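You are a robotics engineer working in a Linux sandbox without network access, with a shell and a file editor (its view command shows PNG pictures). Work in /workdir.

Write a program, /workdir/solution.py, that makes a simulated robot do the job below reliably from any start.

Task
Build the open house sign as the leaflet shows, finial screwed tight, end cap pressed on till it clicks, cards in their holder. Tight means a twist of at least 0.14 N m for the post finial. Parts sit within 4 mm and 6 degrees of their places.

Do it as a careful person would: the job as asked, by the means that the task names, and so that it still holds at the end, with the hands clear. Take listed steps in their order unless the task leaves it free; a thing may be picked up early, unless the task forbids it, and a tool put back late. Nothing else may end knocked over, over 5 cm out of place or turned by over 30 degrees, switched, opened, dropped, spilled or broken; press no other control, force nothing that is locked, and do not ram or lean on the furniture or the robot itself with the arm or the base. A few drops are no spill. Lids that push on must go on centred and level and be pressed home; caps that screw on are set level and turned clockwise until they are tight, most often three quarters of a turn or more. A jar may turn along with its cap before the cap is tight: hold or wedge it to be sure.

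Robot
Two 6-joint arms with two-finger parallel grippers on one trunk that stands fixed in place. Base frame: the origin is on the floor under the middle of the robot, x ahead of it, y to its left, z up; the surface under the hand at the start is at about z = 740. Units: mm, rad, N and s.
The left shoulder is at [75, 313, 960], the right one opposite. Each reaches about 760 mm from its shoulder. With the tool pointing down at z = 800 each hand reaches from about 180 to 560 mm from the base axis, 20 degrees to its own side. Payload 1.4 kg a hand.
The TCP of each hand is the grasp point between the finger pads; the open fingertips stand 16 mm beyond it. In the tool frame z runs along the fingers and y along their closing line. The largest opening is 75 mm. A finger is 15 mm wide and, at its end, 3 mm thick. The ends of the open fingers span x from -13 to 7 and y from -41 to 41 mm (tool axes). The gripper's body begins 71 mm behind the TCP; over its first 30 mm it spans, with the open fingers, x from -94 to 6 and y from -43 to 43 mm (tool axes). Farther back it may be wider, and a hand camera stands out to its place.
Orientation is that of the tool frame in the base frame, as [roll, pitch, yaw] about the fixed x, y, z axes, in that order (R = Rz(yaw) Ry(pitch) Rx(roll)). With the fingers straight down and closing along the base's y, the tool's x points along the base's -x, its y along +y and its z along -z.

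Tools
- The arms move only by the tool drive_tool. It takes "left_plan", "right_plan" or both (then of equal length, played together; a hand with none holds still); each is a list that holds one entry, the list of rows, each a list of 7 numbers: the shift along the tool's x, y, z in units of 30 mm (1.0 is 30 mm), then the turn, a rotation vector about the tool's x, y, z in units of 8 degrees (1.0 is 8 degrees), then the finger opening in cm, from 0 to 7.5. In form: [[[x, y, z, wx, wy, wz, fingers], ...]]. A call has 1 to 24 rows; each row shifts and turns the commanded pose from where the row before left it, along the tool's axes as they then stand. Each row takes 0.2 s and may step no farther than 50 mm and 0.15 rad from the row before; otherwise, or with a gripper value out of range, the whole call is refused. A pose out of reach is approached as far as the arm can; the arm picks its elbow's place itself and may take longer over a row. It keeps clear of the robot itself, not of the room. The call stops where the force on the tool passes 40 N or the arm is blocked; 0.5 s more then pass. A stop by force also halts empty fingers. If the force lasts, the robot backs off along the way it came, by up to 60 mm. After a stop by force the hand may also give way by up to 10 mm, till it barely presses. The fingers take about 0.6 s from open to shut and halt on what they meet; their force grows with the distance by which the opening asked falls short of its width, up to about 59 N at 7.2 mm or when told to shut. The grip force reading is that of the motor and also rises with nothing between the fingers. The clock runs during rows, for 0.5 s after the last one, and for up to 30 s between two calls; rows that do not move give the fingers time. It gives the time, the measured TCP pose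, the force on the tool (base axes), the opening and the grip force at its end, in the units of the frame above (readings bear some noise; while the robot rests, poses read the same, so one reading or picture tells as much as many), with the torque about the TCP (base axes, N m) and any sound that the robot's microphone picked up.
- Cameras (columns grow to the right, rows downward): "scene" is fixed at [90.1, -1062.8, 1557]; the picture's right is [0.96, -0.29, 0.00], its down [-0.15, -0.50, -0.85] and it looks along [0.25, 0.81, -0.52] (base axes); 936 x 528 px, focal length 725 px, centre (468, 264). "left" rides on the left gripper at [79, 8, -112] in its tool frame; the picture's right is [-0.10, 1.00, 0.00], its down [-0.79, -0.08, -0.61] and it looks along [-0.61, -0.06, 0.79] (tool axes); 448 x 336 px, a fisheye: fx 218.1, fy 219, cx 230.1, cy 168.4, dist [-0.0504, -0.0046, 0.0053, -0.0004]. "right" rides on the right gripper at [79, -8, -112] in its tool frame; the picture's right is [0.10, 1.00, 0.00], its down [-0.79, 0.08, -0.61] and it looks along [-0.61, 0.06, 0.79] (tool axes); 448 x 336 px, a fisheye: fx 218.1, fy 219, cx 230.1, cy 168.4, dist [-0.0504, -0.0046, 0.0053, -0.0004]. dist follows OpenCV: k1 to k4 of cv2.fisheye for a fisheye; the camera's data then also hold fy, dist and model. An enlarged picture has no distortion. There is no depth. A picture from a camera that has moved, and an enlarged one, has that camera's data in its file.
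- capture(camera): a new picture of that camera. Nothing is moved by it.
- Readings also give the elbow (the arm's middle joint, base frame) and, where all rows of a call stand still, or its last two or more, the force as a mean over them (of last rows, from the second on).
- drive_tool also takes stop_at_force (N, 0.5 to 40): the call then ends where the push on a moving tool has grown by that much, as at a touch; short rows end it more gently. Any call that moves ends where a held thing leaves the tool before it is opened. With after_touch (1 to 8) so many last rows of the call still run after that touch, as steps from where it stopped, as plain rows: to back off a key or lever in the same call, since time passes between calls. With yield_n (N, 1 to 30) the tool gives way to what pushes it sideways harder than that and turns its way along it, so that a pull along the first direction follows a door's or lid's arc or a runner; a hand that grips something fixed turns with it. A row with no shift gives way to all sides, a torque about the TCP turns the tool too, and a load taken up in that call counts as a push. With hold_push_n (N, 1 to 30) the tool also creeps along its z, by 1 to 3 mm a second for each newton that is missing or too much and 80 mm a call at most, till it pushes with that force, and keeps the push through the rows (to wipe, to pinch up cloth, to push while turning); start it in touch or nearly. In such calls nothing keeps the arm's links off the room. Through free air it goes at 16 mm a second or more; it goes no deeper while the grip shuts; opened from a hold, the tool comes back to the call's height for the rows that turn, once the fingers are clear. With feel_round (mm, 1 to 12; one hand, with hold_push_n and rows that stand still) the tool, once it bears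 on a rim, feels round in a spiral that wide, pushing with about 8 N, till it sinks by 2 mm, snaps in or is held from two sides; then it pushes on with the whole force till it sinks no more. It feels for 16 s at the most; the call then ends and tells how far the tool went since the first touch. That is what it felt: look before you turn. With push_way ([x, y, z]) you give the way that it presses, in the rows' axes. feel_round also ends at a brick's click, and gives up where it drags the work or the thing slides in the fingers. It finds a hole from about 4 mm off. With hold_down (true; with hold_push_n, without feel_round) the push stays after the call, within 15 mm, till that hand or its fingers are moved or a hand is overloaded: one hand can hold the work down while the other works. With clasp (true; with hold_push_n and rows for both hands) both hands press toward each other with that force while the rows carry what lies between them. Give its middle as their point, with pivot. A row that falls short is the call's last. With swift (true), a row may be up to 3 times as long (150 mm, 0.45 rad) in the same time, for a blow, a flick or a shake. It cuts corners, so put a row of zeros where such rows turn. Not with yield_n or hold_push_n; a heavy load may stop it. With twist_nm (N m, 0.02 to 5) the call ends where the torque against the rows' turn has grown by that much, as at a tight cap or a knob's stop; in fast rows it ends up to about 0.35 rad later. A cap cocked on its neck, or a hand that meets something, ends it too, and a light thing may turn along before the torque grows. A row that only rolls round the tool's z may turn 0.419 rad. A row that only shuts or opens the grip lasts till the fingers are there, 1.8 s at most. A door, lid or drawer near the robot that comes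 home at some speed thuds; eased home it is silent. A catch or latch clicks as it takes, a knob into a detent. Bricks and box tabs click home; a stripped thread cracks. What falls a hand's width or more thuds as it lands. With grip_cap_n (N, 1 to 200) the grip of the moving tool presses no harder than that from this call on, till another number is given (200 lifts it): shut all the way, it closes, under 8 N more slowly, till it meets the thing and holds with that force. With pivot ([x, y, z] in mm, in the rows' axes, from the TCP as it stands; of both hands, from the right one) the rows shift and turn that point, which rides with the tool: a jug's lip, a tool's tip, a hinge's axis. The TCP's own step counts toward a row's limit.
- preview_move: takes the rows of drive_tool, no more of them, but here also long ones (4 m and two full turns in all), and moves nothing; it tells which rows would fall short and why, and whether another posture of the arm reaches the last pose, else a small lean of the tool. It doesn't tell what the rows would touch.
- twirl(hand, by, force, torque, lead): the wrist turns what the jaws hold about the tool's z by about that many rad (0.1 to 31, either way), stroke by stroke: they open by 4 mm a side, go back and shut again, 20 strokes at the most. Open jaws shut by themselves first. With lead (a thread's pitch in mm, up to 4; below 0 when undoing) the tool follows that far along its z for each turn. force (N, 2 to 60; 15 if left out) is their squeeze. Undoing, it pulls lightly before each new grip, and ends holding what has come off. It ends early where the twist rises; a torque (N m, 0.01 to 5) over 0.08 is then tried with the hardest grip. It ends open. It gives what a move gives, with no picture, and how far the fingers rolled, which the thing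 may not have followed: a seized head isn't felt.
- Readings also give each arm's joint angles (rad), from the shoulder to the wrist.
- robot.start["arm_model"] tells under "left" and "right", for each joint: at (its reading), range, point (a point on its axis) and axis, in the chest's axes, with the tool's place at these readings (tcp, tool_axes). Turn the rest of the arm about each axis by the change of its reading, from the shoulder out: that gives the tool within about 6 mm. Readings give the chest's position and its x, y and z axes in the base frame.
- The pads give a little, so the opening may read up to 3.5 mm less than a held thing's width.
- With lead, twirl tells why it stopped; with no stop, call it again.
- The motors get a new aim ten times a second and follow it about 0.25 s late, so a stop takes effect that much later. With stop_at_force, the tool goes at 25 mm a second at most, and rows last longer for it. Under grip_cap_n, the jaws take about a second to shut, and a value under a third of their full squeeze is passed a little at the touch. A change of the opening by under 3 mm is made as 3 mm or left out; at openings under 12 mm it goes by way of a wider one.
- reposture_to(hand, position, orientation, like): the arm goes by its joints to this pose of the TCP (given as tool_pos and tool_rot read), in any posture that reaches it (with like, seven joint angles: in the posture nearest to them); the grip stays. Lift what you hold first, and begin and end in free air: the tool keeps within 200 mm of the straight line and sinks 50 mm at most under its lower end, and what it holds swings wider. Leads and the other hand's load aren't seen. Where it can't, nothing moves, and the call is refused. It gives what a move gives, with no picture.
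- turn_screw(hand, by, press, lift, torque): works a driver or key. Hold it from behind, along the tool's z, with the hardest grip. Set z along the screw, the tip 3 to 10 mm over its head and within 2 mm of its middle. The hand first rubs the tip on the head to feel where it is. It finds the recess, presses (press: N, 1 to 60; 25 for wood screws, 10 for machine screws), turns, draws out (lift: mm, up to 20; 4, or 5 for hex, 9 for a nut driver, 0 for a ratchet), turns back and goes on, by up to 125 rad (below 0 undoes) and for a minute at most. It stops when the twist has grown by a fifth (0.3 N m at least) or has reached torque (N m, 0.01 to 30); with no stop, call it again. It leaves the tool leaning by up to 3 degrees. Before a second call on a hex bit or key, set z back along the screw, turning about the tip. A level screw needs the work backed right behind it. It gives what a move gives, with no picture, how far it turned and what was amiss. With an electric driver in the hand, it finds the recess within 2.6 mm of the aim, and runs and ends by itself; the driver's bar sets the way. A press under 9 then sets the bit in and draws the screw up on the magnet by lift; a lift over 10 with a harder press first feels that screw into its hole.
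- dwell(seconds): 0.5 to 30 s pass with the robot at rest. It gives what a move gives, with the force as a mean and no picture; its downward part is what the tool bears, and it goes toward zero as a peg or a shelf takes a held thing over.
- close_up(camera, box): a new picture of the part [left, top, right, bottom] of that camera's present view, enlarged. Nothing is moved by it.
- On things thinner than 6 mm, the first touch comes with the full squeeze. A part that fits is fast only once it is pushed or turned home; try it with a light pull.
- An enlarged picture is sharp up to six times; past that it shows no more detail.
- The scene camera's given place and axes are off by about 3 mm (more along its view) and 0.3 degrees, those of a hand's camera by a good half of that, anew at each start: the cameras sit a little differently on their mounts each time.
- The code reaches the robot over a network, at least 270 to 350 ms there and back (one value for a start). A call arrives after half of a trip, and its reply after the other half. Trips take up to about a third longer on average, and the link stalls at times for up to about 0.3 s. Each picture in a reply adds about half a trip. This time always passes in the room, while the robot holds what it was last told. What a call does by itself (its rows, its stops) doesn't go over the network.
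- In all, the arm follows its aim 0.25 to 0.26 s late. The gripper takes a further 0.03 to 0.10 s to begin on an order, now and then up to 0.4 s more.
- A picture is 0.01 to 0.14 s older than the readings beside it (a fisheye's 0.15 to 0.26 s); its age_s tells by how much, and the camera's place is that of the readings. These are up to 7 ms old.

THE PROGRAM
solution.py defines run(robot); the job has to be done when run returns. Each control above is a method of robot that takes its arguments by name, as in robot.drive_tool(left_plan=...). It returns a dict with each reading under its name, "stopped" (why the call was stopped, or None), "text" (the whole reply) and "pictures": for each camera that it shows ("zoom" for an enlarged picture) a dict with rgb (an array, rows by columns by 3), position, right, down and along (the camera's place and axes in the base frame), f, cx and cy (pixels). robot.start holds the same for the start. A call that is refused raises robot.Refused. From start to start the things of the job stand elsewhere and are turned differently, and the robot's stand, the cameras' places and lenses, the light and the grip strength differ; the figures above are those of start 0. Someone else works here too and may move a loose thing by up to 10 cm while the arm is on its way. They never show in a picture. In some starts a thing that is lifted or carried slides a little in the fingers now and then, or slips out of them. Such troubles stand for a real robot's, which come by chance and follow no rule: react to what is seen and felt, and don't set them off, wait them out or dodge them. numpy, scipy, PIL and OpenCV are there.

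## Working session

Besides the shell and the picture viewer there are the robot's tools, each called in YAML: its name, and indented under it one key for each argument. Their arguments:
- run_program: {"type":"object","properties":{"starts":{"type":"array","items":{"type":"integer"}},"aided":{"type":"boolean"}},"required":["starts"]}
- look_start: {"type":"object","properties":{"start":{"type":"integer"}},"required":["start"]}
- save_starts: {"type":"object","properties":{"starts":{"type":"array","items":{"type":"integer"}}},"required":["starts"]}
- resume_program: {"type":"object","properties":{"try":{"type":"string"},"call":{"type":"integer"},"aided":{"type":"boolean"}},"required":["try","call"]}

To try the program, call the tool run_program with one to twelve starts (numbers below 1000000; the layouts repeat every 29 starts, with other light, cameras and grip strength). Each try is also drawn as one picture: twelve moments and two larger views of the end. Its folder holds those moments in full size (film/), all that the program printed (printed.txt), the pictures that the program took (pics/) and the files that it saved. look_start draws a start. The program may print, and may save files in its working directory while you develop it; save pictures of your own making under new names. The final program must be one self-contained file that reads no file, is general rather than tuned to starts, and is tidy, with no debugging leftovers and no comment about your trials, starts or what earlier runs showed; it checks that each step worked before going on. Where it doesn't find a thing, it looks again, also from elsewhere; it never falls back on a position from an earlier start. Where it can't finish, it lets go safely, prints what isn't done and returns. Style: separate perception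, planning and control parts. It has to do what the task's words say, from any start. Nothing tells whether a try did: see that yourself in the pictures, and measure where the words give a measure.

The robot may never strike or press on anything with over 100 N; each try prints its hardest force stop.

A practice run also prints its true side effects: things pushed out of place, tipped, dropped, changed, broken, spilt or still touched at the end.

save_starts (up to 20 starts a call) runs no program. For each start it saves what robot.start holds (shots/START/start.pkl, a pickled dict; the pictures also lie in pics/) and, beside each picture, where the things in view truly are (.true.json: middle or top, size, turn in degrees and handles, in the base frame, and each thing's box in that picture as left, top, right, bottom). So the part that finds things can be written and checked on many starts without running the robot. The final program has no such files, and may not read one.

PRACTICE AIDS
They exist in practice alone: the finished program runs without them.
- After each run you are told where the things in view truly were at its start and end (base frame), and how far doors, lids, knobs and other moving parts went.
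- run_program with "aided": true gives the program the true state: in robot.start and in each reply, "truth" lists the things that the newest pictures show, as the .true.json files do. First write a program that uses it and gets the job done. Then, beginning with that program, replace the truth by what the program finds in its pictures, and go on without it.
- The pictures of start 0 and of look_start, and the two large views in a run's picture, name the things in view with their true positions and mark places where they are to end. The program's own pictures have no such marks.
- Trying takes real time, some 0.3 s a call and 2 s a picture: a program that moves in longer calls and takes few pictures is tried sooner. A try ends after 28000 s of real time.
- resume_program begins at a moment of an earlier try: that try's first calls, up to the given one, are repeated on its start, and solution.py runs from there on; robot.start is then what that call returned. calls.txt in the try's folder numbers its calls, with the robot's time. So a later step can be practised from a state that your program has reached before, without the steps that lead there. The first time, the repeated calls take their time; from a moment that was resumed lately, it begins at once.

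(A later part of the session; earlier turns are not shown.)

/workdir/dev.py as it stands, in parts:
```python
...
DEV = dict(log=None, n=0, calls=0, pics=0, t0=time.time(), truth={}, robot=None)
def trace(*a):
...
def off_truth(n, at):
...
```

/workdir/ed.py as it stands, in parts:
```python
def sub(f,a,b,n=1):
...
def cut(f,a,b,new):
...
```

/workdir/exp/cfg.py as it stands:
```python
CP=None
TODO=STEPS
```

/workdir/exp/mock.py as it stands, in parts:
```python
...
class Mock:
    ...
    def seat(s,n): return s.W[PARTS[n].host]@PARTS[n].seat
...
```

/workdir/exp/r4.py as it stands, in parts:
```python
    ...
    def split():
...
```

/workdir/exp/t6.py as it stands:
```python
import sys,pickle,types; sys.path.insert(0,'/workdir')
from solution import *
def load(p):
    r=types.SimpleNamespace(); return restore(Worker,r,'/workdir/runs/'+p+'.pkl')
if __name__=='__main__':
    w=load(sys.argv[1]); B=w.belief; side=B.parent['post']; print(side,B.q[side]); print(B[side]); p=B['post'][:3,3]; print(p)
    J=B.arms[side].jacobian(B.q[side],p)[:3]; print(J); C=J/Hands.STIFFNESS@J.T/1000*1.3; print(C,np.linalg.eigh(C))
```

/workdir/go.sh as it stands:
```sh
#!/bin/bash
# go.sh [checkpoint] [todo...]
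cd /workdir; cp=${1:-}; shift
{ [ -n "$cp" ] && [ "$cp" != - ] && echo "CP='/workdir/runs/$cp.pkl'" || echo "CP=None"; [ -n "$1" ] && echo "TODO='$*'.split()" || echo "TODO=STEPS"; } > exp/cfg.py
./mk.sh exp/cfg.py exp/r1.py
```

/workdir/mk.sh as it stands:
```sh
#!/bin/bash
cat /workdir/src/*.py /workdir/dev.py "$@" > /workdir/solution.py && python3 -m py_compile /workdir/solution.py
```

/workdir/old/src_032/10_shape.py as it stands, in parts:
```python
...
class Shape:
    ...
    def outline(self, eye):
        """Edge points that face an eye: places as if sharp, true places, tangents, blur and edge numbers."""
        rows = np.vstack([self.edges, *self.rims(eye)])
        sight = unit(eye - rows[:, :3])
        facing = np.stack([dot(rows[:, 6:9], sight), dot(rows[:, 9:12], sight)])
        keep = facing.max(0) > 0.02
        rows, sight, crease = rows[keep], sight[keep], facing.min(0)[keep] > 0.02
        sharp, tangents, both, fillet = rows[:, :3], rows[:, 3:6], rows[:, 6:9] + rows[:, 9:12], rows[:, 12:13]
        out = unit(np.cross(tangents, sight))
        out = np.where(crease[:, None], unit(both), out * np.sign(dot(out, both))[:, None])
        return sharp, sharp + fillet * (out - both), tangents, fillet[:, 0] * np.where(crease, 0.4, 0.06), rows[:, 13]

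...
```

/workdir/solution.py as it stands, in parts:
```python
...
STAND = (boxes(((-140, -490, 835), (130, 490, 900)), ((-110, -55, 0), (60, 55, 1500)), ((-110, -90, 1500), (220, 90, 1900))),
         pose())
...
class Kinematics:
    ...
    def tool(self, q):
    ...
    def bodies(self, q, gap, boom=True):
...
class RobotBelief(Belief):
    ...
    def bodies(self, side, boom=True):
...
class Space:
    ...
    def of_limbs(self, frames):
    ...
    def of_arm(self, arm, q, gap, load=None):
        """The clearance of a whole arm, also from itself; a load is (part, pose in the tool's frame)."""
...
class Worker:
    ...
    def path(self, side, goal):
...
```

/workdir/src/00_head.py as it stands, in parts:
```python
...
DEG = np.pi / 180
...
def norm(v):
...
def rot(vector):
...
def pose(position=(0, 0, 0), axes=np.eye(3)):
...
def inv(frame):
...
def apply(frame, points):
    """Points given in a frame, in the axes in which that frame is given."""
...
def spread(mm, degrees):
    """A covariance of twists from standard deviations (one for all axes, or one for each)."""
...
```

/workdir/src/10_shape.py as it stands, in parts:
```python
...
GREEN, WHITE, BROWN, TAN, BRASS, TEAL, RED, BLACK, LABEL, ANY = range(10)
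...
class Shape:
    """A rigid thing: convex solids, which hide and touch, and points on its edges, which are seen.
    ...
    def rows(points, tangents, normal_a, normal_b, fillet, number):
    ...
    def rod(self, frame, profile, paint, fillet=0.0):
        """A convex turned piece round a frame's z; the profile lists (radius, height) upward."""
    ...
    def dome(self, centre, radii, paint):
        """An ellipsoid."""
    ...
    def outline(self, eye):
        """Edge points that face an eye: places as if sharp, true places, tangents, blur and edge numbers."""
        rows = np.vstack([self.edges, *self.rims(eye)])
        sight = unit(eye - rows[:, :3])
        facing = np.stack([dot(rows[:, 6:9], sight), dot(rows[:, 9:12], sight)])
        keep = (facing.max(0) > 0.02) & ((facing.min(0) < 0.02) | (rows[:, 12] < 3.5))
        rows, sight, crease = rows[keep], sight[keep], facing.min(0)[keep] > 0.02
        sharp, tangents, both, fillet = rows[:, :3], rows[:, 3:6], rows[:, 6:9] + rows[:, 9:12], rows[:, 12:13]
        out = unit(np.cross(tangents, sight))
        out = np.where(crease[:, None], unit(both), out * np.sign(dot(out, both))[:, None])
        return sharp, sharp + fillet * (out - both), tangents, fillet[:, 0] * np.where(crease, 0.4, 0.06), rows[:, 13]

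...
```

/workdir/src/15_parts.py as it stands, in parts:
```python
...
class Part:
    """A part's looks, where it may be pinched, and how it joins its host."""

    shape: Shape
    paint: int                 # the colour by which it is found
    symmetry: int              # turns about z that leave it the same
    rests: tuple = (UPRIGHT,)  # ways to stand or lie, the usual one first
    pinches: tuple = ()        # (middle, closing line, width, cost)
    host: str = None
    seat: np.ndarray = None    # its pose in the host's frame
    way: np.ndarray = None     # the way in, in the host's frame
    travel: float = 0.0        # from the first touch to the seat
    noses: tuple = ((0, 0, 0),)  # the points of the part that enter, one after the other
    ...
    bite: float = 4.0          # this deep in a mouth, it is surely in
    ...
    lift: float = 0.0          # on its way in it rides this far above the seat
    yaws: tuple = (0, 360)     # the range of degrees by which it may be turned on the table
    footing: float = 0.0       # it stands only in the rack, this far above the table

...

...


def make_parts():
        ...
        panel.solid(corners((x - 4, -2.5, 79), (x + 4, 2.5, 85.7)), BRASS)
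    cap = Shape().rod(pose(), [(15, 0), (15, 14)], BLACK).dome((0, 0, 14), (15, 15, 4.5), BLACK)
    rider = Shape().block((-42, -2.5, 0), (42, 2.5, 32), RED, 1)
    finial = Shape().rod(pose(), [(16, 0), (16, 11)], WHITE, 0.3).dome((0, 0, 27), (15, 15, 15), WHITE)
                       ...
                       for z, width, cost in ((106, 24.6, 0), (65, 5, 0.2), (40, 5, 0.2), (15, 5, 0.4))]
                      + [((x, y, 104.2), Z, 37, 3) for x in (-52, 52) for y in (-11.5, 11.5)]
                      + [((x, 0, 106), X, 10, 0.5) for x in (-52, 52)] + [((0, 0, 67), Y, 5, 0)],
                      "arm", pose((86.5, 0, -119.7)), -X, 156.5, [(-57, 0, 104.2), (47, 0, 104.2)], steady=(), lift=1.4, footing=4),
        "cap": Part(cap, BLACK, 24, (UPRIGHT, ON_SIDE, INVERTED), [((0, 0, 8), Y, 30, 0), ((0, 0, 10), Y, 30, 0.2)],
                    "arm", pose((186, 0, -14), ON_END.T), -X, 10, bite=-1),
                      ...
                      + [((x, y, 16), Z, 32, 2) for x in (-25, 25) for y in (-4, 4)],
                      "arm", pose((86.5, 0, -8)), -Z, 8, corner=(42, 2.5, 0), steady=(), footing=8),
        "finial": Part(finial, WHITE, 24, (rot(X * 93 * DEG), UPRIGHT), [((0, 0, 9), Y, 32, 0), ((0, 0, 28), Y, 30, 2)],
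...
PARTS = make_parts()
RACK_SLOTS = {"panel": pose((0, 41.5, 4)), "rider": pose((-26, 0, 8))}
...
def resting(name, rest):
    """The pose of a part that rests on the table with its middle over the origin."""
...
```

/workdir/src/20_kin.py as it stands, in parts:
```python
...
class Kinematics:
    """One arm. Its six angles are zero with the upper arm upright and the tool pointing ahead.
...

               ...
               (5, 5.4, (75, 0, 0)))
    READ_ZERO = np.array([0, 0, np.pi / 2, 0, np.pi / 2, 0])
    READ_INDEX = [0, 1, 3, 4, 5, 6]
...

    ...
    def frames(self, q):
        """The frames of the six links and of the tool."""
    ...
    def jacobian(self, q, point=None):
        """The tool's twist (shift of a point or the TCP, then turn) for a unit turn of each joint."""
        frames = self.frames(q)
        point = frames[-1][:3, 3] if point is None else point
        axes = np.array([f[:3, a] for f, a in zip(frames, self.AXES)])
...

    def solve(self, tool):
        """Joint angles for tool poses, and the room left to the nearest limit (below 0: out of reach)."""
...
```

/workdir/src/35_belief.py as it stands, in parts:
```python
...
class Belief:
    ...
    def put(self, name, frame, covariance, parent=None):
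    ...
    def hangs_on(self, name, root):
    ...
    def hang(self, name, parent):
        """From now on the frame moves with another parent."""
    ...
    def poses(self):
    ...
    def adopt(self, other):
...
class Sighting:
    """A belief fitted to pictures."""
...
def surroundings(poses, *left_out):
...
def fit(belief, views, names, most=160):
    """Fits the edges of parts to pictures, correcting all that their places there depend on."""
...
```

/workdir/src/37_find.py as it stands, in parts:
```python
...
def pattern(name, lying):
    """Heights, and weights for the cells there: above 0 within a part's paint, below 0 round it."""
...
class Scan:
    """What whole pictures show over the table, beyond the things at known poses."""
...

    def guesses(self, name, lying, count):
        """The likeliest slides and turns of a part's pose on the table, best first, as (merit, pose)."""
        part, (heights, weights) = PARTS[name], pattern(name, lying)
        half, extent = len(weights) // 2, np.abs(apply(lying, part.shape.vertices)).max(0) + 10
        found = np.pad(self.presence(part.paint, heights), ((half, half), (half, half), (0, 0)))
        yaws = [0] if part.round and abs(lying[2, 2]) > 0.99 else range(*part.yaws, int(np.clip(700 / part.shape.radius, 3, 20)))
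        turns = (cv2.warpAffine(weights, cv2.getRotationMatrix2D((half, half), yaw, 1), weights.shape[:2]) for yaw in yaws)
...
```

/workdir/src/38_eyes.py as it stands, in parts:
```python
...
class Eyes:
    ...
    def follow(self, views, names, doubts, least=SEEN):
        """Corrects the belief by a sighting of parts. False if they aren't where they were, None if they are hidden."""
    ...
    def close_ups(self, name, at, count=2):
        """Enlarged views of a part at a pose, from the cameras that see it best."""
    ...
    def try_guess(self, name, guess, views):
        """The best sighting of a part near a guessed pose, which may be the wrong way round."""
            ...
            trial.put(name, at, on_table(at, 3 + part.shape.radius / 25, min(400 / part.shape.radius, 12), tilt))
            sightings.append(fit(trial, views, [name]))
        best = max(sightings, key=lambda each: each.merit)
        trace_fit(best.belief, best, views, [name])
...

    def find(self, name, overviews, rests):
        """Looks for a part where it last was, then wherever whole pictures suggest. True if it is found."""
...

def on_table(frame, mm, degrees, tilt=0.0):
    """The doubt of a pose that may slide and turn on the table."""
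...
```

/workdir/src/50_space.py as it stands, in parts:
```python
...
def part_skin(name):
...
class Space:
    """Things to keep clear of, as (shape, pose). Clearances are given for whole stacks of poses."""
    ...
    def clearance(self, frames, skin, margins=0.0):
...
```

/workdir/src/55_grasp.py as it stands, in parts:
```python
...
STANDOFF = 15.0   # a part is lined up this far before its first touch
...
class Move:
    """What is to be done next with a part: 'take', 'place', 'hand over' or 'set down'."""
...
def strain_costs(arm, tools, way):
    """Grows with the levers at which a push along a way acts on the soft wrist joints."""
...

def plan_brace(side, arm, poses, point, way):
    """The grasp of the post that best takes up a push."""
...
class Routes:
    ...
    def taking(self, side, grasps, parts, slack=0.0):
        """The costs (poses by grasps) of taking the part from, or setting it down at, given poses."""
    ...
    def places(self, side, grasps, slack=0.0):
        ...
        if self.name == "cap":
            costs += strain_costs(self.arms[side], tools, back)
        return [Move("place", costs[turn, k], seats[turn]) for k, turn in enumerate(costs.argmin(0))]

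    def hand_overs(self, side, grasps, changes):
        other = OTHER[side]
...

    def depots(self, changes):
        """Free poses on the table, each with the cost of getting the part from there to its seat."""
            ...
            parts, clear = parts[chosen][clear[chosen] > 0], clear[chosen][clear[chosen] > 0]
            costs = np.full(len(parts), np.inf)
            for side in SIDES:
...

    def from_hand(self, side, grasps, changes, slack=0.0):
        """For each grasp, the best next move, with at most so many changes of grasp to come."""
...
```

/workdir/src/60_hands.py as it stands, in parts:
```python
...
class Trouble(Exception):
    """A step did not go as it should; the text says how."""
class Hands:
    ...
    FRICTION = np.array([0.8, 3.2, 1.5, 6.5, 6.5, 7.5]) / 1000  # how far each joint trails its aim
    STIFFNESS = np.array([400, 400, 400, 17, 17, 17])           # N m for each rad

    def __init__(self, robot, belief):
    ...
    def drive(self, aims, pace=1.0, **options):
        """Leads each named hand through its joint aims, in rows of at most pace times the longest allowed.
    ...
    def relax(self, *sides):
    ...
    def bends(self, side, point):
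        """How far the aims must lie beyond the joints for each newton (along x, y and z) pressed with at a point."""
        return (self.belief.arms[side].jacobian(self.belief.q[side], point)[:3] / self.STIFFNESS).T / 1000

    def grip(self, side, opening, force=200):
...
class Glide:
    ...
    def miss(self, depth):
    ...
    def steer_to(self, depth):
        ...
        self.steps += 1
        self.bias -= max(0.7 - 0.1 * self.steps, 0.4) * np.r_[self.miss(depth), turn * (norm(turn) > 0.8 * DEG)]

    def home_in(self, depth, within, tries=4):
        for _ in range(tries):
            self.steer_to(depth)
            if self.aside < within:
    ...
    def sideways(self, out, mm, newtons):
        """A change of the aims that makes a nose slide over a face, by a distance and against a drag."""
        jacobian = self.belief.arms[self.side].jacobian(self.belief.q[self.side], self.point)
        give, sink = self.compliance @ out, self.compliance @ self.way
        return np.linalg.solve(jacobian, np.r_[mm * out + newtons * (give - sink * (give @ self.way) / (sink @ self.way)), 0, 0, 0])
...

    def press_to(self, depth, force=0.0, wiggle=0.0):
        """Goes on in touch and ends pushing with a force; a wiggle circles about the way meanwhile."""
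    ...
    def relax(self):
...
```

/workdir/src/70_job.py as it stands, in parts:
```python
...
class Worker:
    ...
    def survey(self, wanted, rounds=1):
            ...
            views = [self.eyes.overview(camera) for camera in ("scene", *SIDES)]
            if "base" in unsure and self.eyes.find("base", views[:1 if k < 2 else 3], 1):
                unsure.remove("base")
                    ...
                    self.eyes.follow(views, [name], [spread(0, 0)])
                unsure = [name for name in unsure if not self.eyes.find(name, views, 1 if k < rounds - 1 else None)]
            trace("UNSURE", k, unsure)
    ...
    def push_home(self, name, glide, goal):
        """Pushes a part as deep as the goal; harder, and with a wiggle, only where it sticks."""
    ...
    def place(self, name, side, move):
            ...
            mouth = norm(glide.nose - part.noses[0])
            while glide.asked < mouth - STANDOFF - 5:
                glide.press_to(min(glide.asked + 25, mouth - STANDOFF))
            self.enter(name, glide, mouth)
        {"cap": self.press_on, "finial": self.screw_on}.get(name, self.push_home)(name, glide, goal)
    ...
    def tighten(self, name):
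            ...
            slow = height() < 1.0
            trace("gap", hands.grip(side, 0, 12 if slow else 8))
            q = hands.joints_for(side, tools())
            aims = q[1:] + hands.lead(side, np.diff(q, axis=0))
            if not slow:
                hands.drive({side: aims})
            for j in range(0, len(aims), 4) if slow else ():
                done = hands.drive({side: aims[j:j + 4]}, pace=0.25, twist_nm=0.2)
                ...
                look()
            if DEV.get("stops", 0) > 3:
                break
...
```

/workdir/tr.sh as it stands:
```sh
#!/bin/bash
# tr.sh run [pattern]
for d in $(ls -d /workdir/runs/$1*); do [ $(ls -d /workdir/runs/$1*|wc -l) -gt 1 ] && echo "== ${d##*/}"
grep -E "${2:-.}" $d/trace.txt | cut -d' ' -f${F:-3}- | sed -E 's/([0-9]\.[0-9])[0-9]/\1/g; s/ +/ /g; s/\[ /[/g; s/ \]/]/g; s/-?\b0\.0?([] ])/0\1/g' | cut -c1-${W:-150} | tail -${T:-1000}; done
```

```bash
cd /workdir && cat > /tmp/e.py <<'E'
from ed import *
f='src/10_shape.py'
sub(f,"keep = (facing.max(0) > 0.02) & ((facing.min(0) < 0.02) | (rows[:, 12] < 3.5))","keep = facing.max(0) > 0.02")
sub(f,"        return sharp, sharp + fillet * (out - both), tangents, fillet[:, 0] * np.where(crease, 0.4, 0.06), rows[:, 13]","""        blur = fillet[:, 0] * np.where(crease, 0.4, 0.06) + 0.15 * (rows[:, 13] < 0)
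        return sharp, sharp + fillet * (out - both), tangents, blur, rows[:, 13]""")
f='src/15_parts.py'
sub(f,"    cap = Shape().rod(pose(), [(15, 0), (15, 14)], BLACK).dome((0, 0, 14), (15, 15, 4.5), BLACK)\n","""    cap = Shape().rod(pose(), [(15, 0), (15, 11.5)], BLACK).dome((0, 0, 11.5), (15, 15, 7.5), BLACK)
    cap.edges = cap.edges[cap.edges[:, 2] < 1]
""")
sub(f,"by which it may be turned on the table","by which it may be turned in its usual rest")
sub(f,"lift=1.4, footing=4)","lift=1.4,\n                      yaws=(-180, 0), footing=4)")
sub(f,"steady=(), footing=8)","steady=(), yaws=(-180, 0), footing=8)")
sub(f,"Z, 37, 3)","Z, 37, 12)")
f='src/37_find.py'
cut(f,"    def guesses(","        half, extent",'''    def guesses(self, name, rest, count):
        """The likeliest poses of a part that rests in a given way, best first, as (merit, pose)."""
        part, lying = PARTS[name], resting(name, rest)
        heights, weights = pattern(name, lying)
''')
cut(f,"        yaws = [0]","        turns = ","""        step = 360 if part.round and abs(rest[2, 2]) > 0.99 else int(np.clip(700 / part.shape.radius, 3, 20))
        yaws = range(*(part.yaws if rest is part.rests[0] else (0, 360)), step)
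""")
f='src/38_eyes.py'
sub(f,"""            sightings.append(fit(trial, views, [name]))
""","""            for other, slot in RACK_SLOTS.items() if name == "rack" else ():
                if other not in self.belief.slots:
                    trial.put(other, slot, spread((1, 0.5, 0.2), np.array([2, 0.2, 0.5])), name)
            sightings.append(fit(trial, views, [name]))
""")
cut(f,"    def find(self","def on_table",'''    def find(self, name, overviews):
        """Looks for a part where it last was, then wherever whole pictures suggest. True if it is found."""
        belief, part = self.belief, PARTS[name]
        least = self.RECOGNISED if part.host else self.SEEN
        if name in belief.local:
            if self.follow(overviews + self.close_ups(name, belief[name]), [name], [on_table(belief[name], 1, 1)], least):
                return True
        scan = Scan(belief, overviews, {other: at for other, at in belief.poses().items() if not belief.hangs_on(other, name)})
        rests = part.rests if name in belief.slots else part.rests[:1]
        guesses = sorted((guess for rest in rests for guess in scan.guesses(name, rest, 4)), key=lambda guess: -guess[0])
        guesses = [at for merit, at in guesses[:6] if merit > max(0.12, 0.6 * guesses[0][0])]
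        if name in RACK_SLOTS and "rack" in belief.local:
            guesses.insert(0, belief["rack"] @ RACK_SLOTS[name])
        best = Sighting(belief)
        for count, guess in enumerate(guesses, 1):
            best = max(best, self.try_guess(name, guess, overviews), key=lambda each: each.merit)
            if best.merit > self.WELL_SEEN and count >= len(rests):
                break
        trace("FIND", name, best.merit, name in best.belief.local and off_truth(name, best.belief[name]))
        if best.merit > least:
            belief.adopt(best.belief)
            for other in RACK_SLOTS:
                if belief.hangs_on(other, "rack"):
                    belief.hang(other, None)
        return best.merit > least


''')
f='src/20_kin.py'
sub(f,"    READ_ZERO =","    STIFFNESS = np.array([400, 400, 400, 17, 17, 17]) * 1000  # N mm for each rad\n    READ_ZERO =")
cut(f,"        point = frames[-1][:3, 3] if","    def solve",'''        point = frames[-1][..., :3, 3] if point is None else point
        return np.stack([np.concatenate([np.cross(f[..., :3, a], point - f[..., :3, 3]), f[..., :3, a]], -1)
                         for f, a in zip(frames, self.AXES)], -1)

    def compliance(self, q, point):
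        """How far a point that moves with the tool gives way for each newton."""
        levers = self.jacobian(q, point)[..., :3, :]
        return levers / self.STIFFNESS @ np.swapaxes(levers, -1, -2)

''')
f='src/55_grasp.py'
sub(f,"def plan_brace(",'''def wedge_costs(arm, tools, point, way):
    """Grows with the sideways force that the arm's bending makes of a drag at a point; it may jam a sliding part."""
    force = np.linalg.inv(arm.compliance(arm.solve(tools)[0], point) + 0.15 * np.eye(3)) @ way
    return 6 * (norm(np.cross(force, way)) / (force @ way)) ** 2


def plan_brace(''')
sub(f,"""            costs += strain_costs(self.arms[side], tools, back)
""","""            costs += strain_costs(self.arms[side], tools, back)
        if self.name == "panel":
            costs += wedge_costs(self.arms[side], tools, apply(seats[0], self.part.noses[0]), back)
""")
cut(f,"    def depots(self","            costs = np.full(len(parts), np.inf)",'''    def free_poses(self, lying):
        """Slides and turns of a pose to the roomiest spots of the table, and the room there."""
        nearest = max(260, self.poses["base"][0, 3] - 190)
        spots = np.array([(x, y, 0) for x in np.arange(nearest, nearest + 200, 25) for y in range(-300, 301, 25)])
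        spots = spots[np.abs(spots[:, 1] - self.poses["base"][1, 3]) < 400]
        parts = pose(spots[:, None], rot(np.arange(0, 360, 20)[:, None] * DEG * Z)) @ lying
        neighbours = Space(surroundings(self.poses, self.name)[1:])
        clear = neighbours.clearance(parts.reshape(-1, 4, 4), part_skin(self.name), 20.0).reshape(parts.shape[:2])
        merit, chosen = np.median(clear, 1) - 0.06 * norm(spots - (340, 0, 0)), []
        for _ in range(6):
            chosen.append(merit.argmax())
            merit[norm(spots - spots[chosen[-1]]) < 70] = -np.inf
        return parts[chosen][clear[chosen] > 0], clear[chosen][clear[chosen] > 0]

    def depots(self, changes):
        """Free poses on the table, each with the cost of getting the part from there to its seat."""
        found = []
        for rest, risk in zip(self.part.rests, self.part.steady):
            lying = resting(self.name, rest)
            parts, clear = self.free_poses(lying)
''')
sub(f,"    def from_hand(",'''    def any_set_down(self, side, grasp):
        """A move that lays the part anywhere on the table, if need be just as it is held."""
        for rest in (*self.part.rests[bool(self.part.footing):], self.poses[self.name][:3, :3]):
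            parts = self.free_poses(resting(self.name, rest))[0]
            costs = self.taking(side, grasp, parts, slack=2.0)[:, 0]
            if np.isfinite(costs).any():
                return Move("set down", costs.min(), parts[costs.argmin()])
        return Move("set down", np.inf)

    def from_hand(''')
f='src/60_hands.py'
sub(f,"    STIFFNESS = np.array([400, 400, 400, 17, 17, 17])           # N m for each rad\n","")
sub(f,"[:3] / self.STIFFNESS).T / 1000","[:3] / Kinematics.STIFFNESS).T")
cut(f,"        jacobian = self.belief.arms[self.side].jacobian(self.belief.q[self.side], self.point)\n        return jacobian[:3]","    def press_to","        return self.belief.arms[self.side].compliance(self.belief.q[self.side], self.point)\n\n")
sub(f,"        self.bias -= max(0.7 - 0.1 * self.steps, 0.4) * np.r_[self.miss(depth), turn * (norm(turn) > 0.8 * DEG)]\n","""        self.bias -= max(0.7 - 0.1 * self.steps, 0.4) * np.r_[self.miss(depth), turn * (norm(turn) > 0.8 * DEG)]
        if norm(self.bias[:3]) > 10:
            self.relax()
            raise Trouble(f"something holds the {self.side} hand off its way")
""")
f='src/70_job.py'
sub(f,"self.eyes.find(\"base\", views[:1 if k < 2 else 3], 1)","self.eyes.find(\"base\", views if k > 1 or rounds == 1 else views[:1])")
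sub(f,"self.eyes.find(name, views, 1 if k < rounds - 1 else None)","self.eyes.find(name, views)")
sub(f,"""            while glide.asked < mouth - STANDOFF - 5:
                glide.press_to(min(glide.asked + 25, mouth - STANDOFF))
""","""            for station in (mouth / 2.5, mouth - STANDOFF) if mouth else ():
                self.push_home(name, glide, station)
""")
sub(f,"""            trace("gap", hands.grip(side, 0, 12 if slow else 8))
""","""            trace("gap", hands.grip(side, 0, 12 + 3 * DEV.get("stops", 0) if slow else 12))
""")
sub(f,"                hands.drive({side: aims})\n            for j","                trace('fast', hands.drive({side: aims}, twist_nm=0.6))\n            for j")
sub(f,"""DEV.get("stops", 0) > 3""","""DEV.get("stops", 0) > 7""")
E
PYTHONPATH=/workdir python3 /tmp/e.py; ./go.sh -; (for k in 0 8; do python3 exp/mock.py $k & done; wait); ./tr.sh mock0 'MOVE|END|stroke|Error' | tr '\n' ';';  ./tr.sh mock8 'MOVE|END|stroke|Error' | tr '\n' ';'
```

```text
Trouble('the fingers shut to 0 mm on the panel')
Trouble('the left arm finds no free way')
MOVE post take left 5.2;MOVE post place left 0.7;MOVE arm take right 2.0;MOVE arm place right 0.0;MOVE peg take right 13.6;MOVE peg set down right 13.0;MOVE peg take left 2.0;MOVE peg place left 0.4;MOVE panel take left 7.6;MOVE panel hand over left 7.5;MOVE panel place right 0.9;MOVE cap take right 5.2;MOVE cap place right 1.2;MOVE rider take left 8.9;MOVE rider place left 5.9;MOVE finial take right 2.4;MOVE finial place right 0.6;stroke left 11.1 60.0 [-0.7 0 -0.6 12.2];MOVE holder take right 11.6;MOVE holder set down right 10.6;MOVE holder take left 4.5;MOVE holder place left 1.5;END Trouble('the left arm finds no free way');MOVE post take right 7.0;MOVE post place right 0.2;MOVE arm take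 right 2.1;MOVE arm place right 0.0;MOVE peg take left 6.7;MOVE peg place left 0.5;MOVE panel take left 8.2;END Trouble('the fingers shut to 0 mm on the panel');
```

```bash
cd /workdir && ./go.sh - 8: post finial / 10 12: post arm peg panel cap rider
```

```text
(no output)
```

run_program:
  starts: [8,39,12]
  aided: true

```text
start 8: the program ran to its end; ended at 93 s after 47 calls; force stops 0; side effects: none; picture: runs/035_start8/film.png
truly, at the start (base frame, mm): sign post middle [328.0, 100.0, 754.0], turned -72.0 degrees; sign arm middle [349.0, -169.0, 754.0], turned -84.0 degrees; brass locking peg middle [583.0, 28.0, 760.0], turned -94.0 degrees; hanging sign panel middle [548.0, 203.0, 806.0], turned -119.0 degrees; rider strip middle [524.0, 246.0, 764.0], turned -119.0 degrees; card holder middle [362.0, -406.0, 754.0], turned -134.0 degrees; sales card pack middle [346.0, 304.0, 765.0], turned 57.0 degrees; arm end cap middle [243.0, -260.0, 749.0], turned 163.0 degrees; post finial middle [407.0, -328.0, 755.0], turned -83.0 degrees; sign base middle [470.0, -75.0, 768.0], turned -90.0 degrees; sign parts rack middle [512.0, 223.0, 749.0], turned -119.0 degrees
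truly, at the end (base frame, mm): sign post middle [328.0, 100.0, 754.0], turned -72.0 degrees; sign arm middle [349.0, -169.0, 754.0], turned -84.0 degrees; brass locking peg middle [583.0, 28.0, 760.0], turned -94.0 degrees; hanging sign panel middle [548.0, 203.0, 806.0], turned -119.0 degrees; rider strip middle [524.0, 246.0, 764.0], turned -119.0 degrees; card holder middle [362.0, -406.0, 754.0], turned -134.0 degrees; sales card pack middle [346.0, 304.0, 765.0], turned 57.0 degrees; arm end cap middle [243.0, -260.0, 749.0], turned 163.0 degrees; post finial middle [407.0, -328.0, 755.0], turned -83.0 degrees; sign base middle [470.0, -75.0, 768.0], turned -90.0 degrees; sign parts rack middle [512.0, 223.0, 749.0], turned -119.0 degrees
Trouble('the right hand met something')

start 39: the program ran to its end; ended at 752 s after 555 calls; force stops 0; side effects: none; picture: runs/035_start39/film.png
truly, at the start (base frame, mm): sign post middle [309.0, 113.0, 754.0], turned -84.0 degrees; sign arm middle [287.0, -129.0, 754.0], turned -62.0 degrees; brass locking peg middle [534.0, 163.0, 760.0], turned 63.0 degrees; hanging sign panel middle [473.0, 172.0, 806.0], turned -83.0 degrees; rider strip middle [428.0, 193.0, 764.0], turned -83.0 degrees; card holder middle [608.0, -280.0, 754.0], turned 97.0 degrees; sales card pack middle [552.0, 308.0, 765.0], turned 148.0 degrees; arm end cap middle [413.0, -376.0, 749.0], turned 137.0 degrees; post finial middle [607.0, -69.0, 755.0], turned -8.0 degrees; sign parts rack middle [432.0, 167.0, 749.0], turned -83.0 degrees; sign base middle [470.0, -75.0, 768.0], turned -90.0 degrees
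truly, at the end (base frame, mm): sign post middle [496.0, 9.0, 858.0], turned 90.0 degrees; sign arm middle [495.0, -76.0, 908.0], turned 91.0 degrees; brass locking peg middle [496.0, 34.0, 919.0], turned 82.0 degrees; hanging sign panel middle [495.0, -85.0, 863.0], turned -91.0 degrees; rider strip middle [495.0, -92.0, 929.0], turned -91.0 degrees; card holder middle [608.0, -280.0, 754.0], turned 97.0 degrees; sales card pack middle [552.0, 308.0, 765.0], turned 148.0 degrees; arm end cap middle [494.0, -201.0, 903.0], turned -179.0 degrees; post finial middle [607.0, -69.0, 755.0], turned -8.0 degrees; sign base middle [470.0, -75.0, 768.0], turned -90.0 degrees; sign parts rack middle [431.0, 167.0, 749.0], turned -83.0 degrees; sign leaflet middle [767.0, -324.0, 873.0], turned -92.0 degrees

start 12: the program ran to its end; ended at 360 s after 240 calls; force stops 0; side effects: sign panel is still touched; sign finial is still touched; picture: runs/035_start12/film.png
truly, at the start (base frame, mm): sign post middle [246.0, 60.0, 754.0], turned -90.0 degrees; sign arm middle [377.0, -198.0, 754.0], turned -91.0 degrees; brass locking peg middle [342.0, 227.0, 760.0], turned -164.0 degrees; hanging sign panel middle [616.0, 179.0, 806.0], turned -103.0 degrees; rider strip middle [581.0, 214.0, 764.0], turned -103.0 degrees; card holder middle [549.0, -297.0, 754.0], turned -113.0 degrees; sales card pack middle [449.0, 231.0, 765.0], turned -73.0 degrees; arm end cap middle [246.0, -290.0, 749.0], turned -5.0 degrees; post finial middle [488.0, -407.0, 755.0], turned -91.0 degrees; sign parts rack middle [575.0, 188.0, 749.0], turned -103.0 degrees; sign base middle [470.0, -75.0, 768.0], turned -90.0 degrees
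truly, at the end (base frame, mm): sign post middle [495.0, 10.0, 857.0], turned -89.0 degrees; sign arm middle [498.0, -77.0, 909.0], turned 92.0 degrees; brass locking peg middle [494.0, 32.0, 919.0], turned 82.0 degrees; hanging sign panel middle [485.0, -251.0, 868.0], turned -91.0 degrees; rider strip middle [581.0, 213.0, 764.0], turned -103.0 degrees; card holder middle [549.0, -297.0, 754.0], turned -113.0 degrees; sales card pack middle [449.0, 231.0, 765.0], turned -73.0 degrees; arm end cap middle [246.0, -290.0, 749.0], turned -5.0 degrees; post finial middle [491.0, -395.0, 756.0], turned 51.0 degrees; sign base middle [470.0, -75.0, 768.0], turned -90.0 degrees; sign leaflet middle [766.0, -311.0, 873.0], turned -86.0 degrees; sign parts rack middle [575.0, 188.0, 749.0], turned -103.0 degrees
Trouble('the right hand met something')
```

```bash
cd /workdir && ./tr.sh 035 'UNSURE|MOVE|END|ENTERED|PLACED|brace|stroke|TEXT|LAG'
```

```text
== 035_start12
UNSURE 0 ['peg']
UNSURE 1 []
UNSURE 2 []
MOVE post take right 4.2
MOVE post place right 0.3
ENTERED post 0
PLACED post True [0.7 0 -0.1 -0.1 -0.1 -0.2]
MOVE arm take right 2.1
MOVE arm place right 0.1
ENTERED arm 0
PLACED arm True [0.1 0 -0.1 -0.5 1.3 0.1]
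MOVE peg take left 2.6
MOVE peg place left 0.4
ENTERED peg 0
PLACED peg True [3.6 0 -0.6 0 -0.5 0]
MOVE panel take left 11.2
MOVE panel hand over left 10.2
MOVE panel place right 1.0
LAG [0.5 0.4 0.6 -5.4 1.1 3.1] [-0.3 1.2 -0.5 1.4 0.9 0.9] [-0.7, -3.3, 7.7]
END Trouble('the right hand met something')
== 035_start39
UNSURE 0 ['leaflet', 'finial']
UNSURE 1 ['leaflet']
UNSURE 2 ['leaflet']
UNSURE 3 ['leaflet']
UNSURE 4 ['leaflet']
UNSURE 5 ['leaflet']
MOVE post take left 4.4
MOVE post place left 0.0
ENTERED post 0
PLACED post True [0 0 0.1 0.1 0 -0.1]
MOVE arm take right 2.2
MOVE arm place right 0.2
ENTERED arm 0
PLACED arm True [0.1 0 -0.3 0 1.1 -0.6]
MOVE peg take left 7.3
MOVE peg place left 2.3
ENTERED peg 0
PLACED peg True [1.4 -0.1 -0.3 -0.2 -1.4 0]
MOVE panel take left 7.1
MOVE panel hand over left 7.0
MOVE panel place right 0.4
ENTERED panel 5
ENTERED panel 0
PLACED panel True [-1.7 -1.1 0 -0.4 0 0]
MOVE cap take right 6.0
MOVE cap place right 1.7
ENTERED cap 0
brace 1.7 1.0
TEXT drive_tool heard: snap
PLACED cap True [1.1 0.5 -0.9 0.4 -0.7 0]
MOVE rider take right 3.3
MOVE rider place right 0.8
ENTERED rider 0
PLACED rider True [0 0 0.1 -0.1 -0.1 -0.2]
== 035_start8
UNSURE 0 []
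UNSURE 1 []
UNSURE 2 []
MOVE post take right 6.4
LAG [0.1 -1.4 3.3 -1.3 -1.0 -1.6] [1.1 1.2 -0.9 1.3 -0.2 -0.6] [-0.8, 0.3, 0.9]
END Trouble('the right hand met something')
```

```bash
cd /workdir && F=1 T=9 ./tr.sh 035_start12; ./tr.sh 035_start39 'leaflet' | cut -d' ' -f3-5 | head -12 | tr '\n' ';'; echo; sed -n '/panel lined up/,/PLACED panel/p' runs/035_start39/trace.txt > /tmp/t.txt; grep -vE 'base|steer -(11|8|5)' /tmp/t.txt | cut -d' ' -f3- | sed -E 's/([0-9]\.[0-9])[0-9]/\1/g; s/ +/ /g; s/\[ /[/g; s/ \]/]/g' | head -48; cat > /tmp/v.py <<'E'
import sys; sys.path.insert(0,'/workdir/exp')
from t6 import *
import glob
w=load('035_start8/'+glob.glob('/workdir/runs/035_start8/cp*')[0].split('/')[-1][:-4]); B=w.belief
import solution; solution.AMPLE=200.
l=[x for x in open('/workdir/runs/035_start8/trace.txt') if 'LAG' in x][0]; q=np.array(l.split('[')[2].split(']')[0].split(),float)
print(q,B.q,Space(B.bodies('left')).of_arm(B.arms['right'],q[None],50),Space([STAND]).of_limbs(B.arms['right'].frames(q[None])),B.arms['right'].tool(q)[:3,3])
E
python3 /tmp/v.py; tail -6 runs/035_start8/calls.txt
```

```text
231 370s seen -6.3 [14.8 -0.2 -13.] [-7.3 1.7 -1.9]
233 375s steer -11.0 [-4.7 -1.4 -0.4] [-0.2 -0.3 0.4]
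234 377s steer -8.0 [-1.1 -1.4 0.9] [-0.2 0.3 0.1]
237 380s fit#105 base+++ n360 f56 w73 moved 0.7mm 0.2deg
237 380s fit#106 panel n331 f62 w51 moved 0.5mm 0.4deg
237 380s seen -9.0 [-2.4 0 2.1] [-0.5 0.1 0.4]
238 383s steer -5.0 [-1.3 -0.2 4.4] [0 0.3 0.5]
239 385s LAG [0.5 0.4 0.6 -5.4 1.1 3.1] [-0.3 1.2 -0.5 1.4 0.9 0.9] [-0.7, -3.3, 7.7]
240 388s END Trouble('the right hand met something')
n245 f11 w3;n140 f17 w7;n262 f35 w5;n93 f5 w4;0.2 ;['leaflet', 'finial'];n322 f11 w3;n129 f7 w5;n307 f47 w8;0.2 off 112mm;['leaflet'];n302 f15 w13;
checkpoint panel lined up
fit#163 panel n302 f56 w44 moved 0.2mm 0.2deg
seen -12.9 [-2.9 0.1 -5.8] [-0.6 -0.6 0.7]
fit#165 panel n334 f55 w43 moved 0.2mm 0.2deg
seen -10.2 [-1.3 0.1 -4.4] [-0.6 0.3 0.3]
steer -2.5 [0.6 -1.1 0.1] [-0.1 0.3 -0.0]
steer -2.5 [0.6 -0.1 -0.2] [-0.1 0.4 -0.0]
steer -2.5 [0.6 -0.1 -0.2] [-0.1 0.4 -0.0]
steer -2.5 [-0.4 0.4 0.5] [-0.2 0.2 -0.0]
press 3.0 1 0 -> 3.1 [-0.5 -0.0 1.3] [-0.1 -0.0 0.0] [-1.8, -1.6, -0.9]
press 7.1 2.5 1.5 -> 5.7 [2.7 -0.0 2.4] [0.1 -0.5 -0.8] [-2.7, -3.6, -0.1]
fit#167 panel n320 f56 w46 moved 0.8mm 0.8deg
seen 2.3 [3.5 -0.0 1.5] [1.5 -0.6 -1.3]
fit#169 panel n332 f56 w45 moved 0.2mm 0.1deg
seen -10.7 [-2.2 0. -2.1] [0.2 -0.1 -0.4]
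steer -2.5 [-0.3 -2.3 0.3] [-0.1 -0.8 -0.2]
press 3.0 1 1 -> 5.7 [-0.4 0. -1.1] [0.1 0.3 -0.0] [-0.3, -1.1, 0.6]
press 9.7 2.5 1.5 -> 10.6 [1.8 0.0 0.7] [0.0 -0.3 -0.4] [-3.1, -2.8, 0.3]
fit#171 panel n325 f56 w49 moved 7.8mm 5.8deg
seen -1.5 [0.6 0.0 9.3] [6.2 -0.4 -0.8]
fit#173 panel n329 f52 w45 moved 0.1mm 0.1deg
seen -5.9 [-0.4 -0.0 1.0] [-0.3 0.1 -0.2]
steer -2.5 [-1.0 -0.0 -0.5] [-0.2 0.3 -0.0]
steer -2.5 [-1.0 -0.0 -0.5] [-0.2 0.3 -0.0]
steer -2.5 [-0.6 1.1 -0.6] [-0.2 0.4 0.0]
steer -2.5 [-0.5 1.2 -0.5] [-0.2 0.4 -0.0]
press 3.0 1 0 -> 2.1 [-0. 0. -0.3] [0.0 0.2 -0.1] [4.4, -5.8, 0.2]
press 6.1 2.5 1.5 -> 3.8 [0.6 0.0 -0.7] [-0.1 -0.5 -0.1] [-2.8, -4.0, 0.0]
fit#175 panel n313 f55 w49 moved 1.1mm 0.8deg
seen 0.6 [0.8 0.0 -0.4] [0.6 -0.4 -0.2]
fit#177 panel n322 f52 w46 moved 0.1mm 0.0deg
seen -8.5 [-0.9 -0.0 -0.8] [0.0 0.4 0.0]
steer -2.5 [-0.2 -0.5 -1.5] [-0.1 0.5 0.0]
steer -2.5 [-0.2 -0.5 -1.5] [-0.1 0.5 0.0]
steer -2.5 [-0.2 1.2 0.2] [-0.2 0.4 0.1]
press 3.0 1 1 -> 2.0 [0.4 -0. 1.6] [-0.1 -0.3 0.0] [-2.4, -1.4, -0.4]
press 6.0 2.5 1.5 -> 3.8 [0.5 0. 0.3] [-0.3 -0.8 -0.2] [-1.1, -4.1, -0.4]
fit#179 panel n305 f53 w46 moved 1.2mm 0.8deg
seen 0.4 [0.7 0.0 1.2] [0.6 -0.8 -0.2]
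fit#181 panel n311 f52 w45 moved 0.1mm 0.1deg
seen -7.7 [-0.1 -0. 0.2] [0. 0.3 -0.2]
steer -2.5 [-1.4 0.7 -0.8] [-0.0 0.4 0.2]
steer -2.5 [-1.4 0.7 -0.8] [-0.1 0.3 0.2]
steer -2.5 [-0.4 0.4 -0.7] [-0.1 0.1 0.2]
steer -2.5 [-0.4 0.4 -0.7] [-0.1 0.1 0.2]
press 3.0 1 0 -> 1.5 [-0.4 -0.0 0.4] [0.1 0.2 0.0] [4.8, -5.0, -0.3]
press 5.5 2.5 1.5 -> 2.9 [0.7 0.0 0.1] [-0.2 -0.8 -0.2] [-1.9, -3.6, -0.4]
fit#183 panel n306 f54 w47 moved 0.7mm 0.5deg
[ 1.13  1.23 -0.91  1.32 -0.23 -0.67] {'left': array([-0.7 , -0.05,  0.2 ,  1.35,  0.2 , -0.59]), 'right': array([ 0.69, -0.04,  0.19,  1.36, -0.2 ,  0.58])} [-18.92] [43.63] [324.92  90.55 798.9 ]
42 80.8 s capture
43 81.3 s capture
44 81.8 s capture
45 87.2 s drive_tool
46 91.0 s drive_tool
47 92.5 s drive_tool
```

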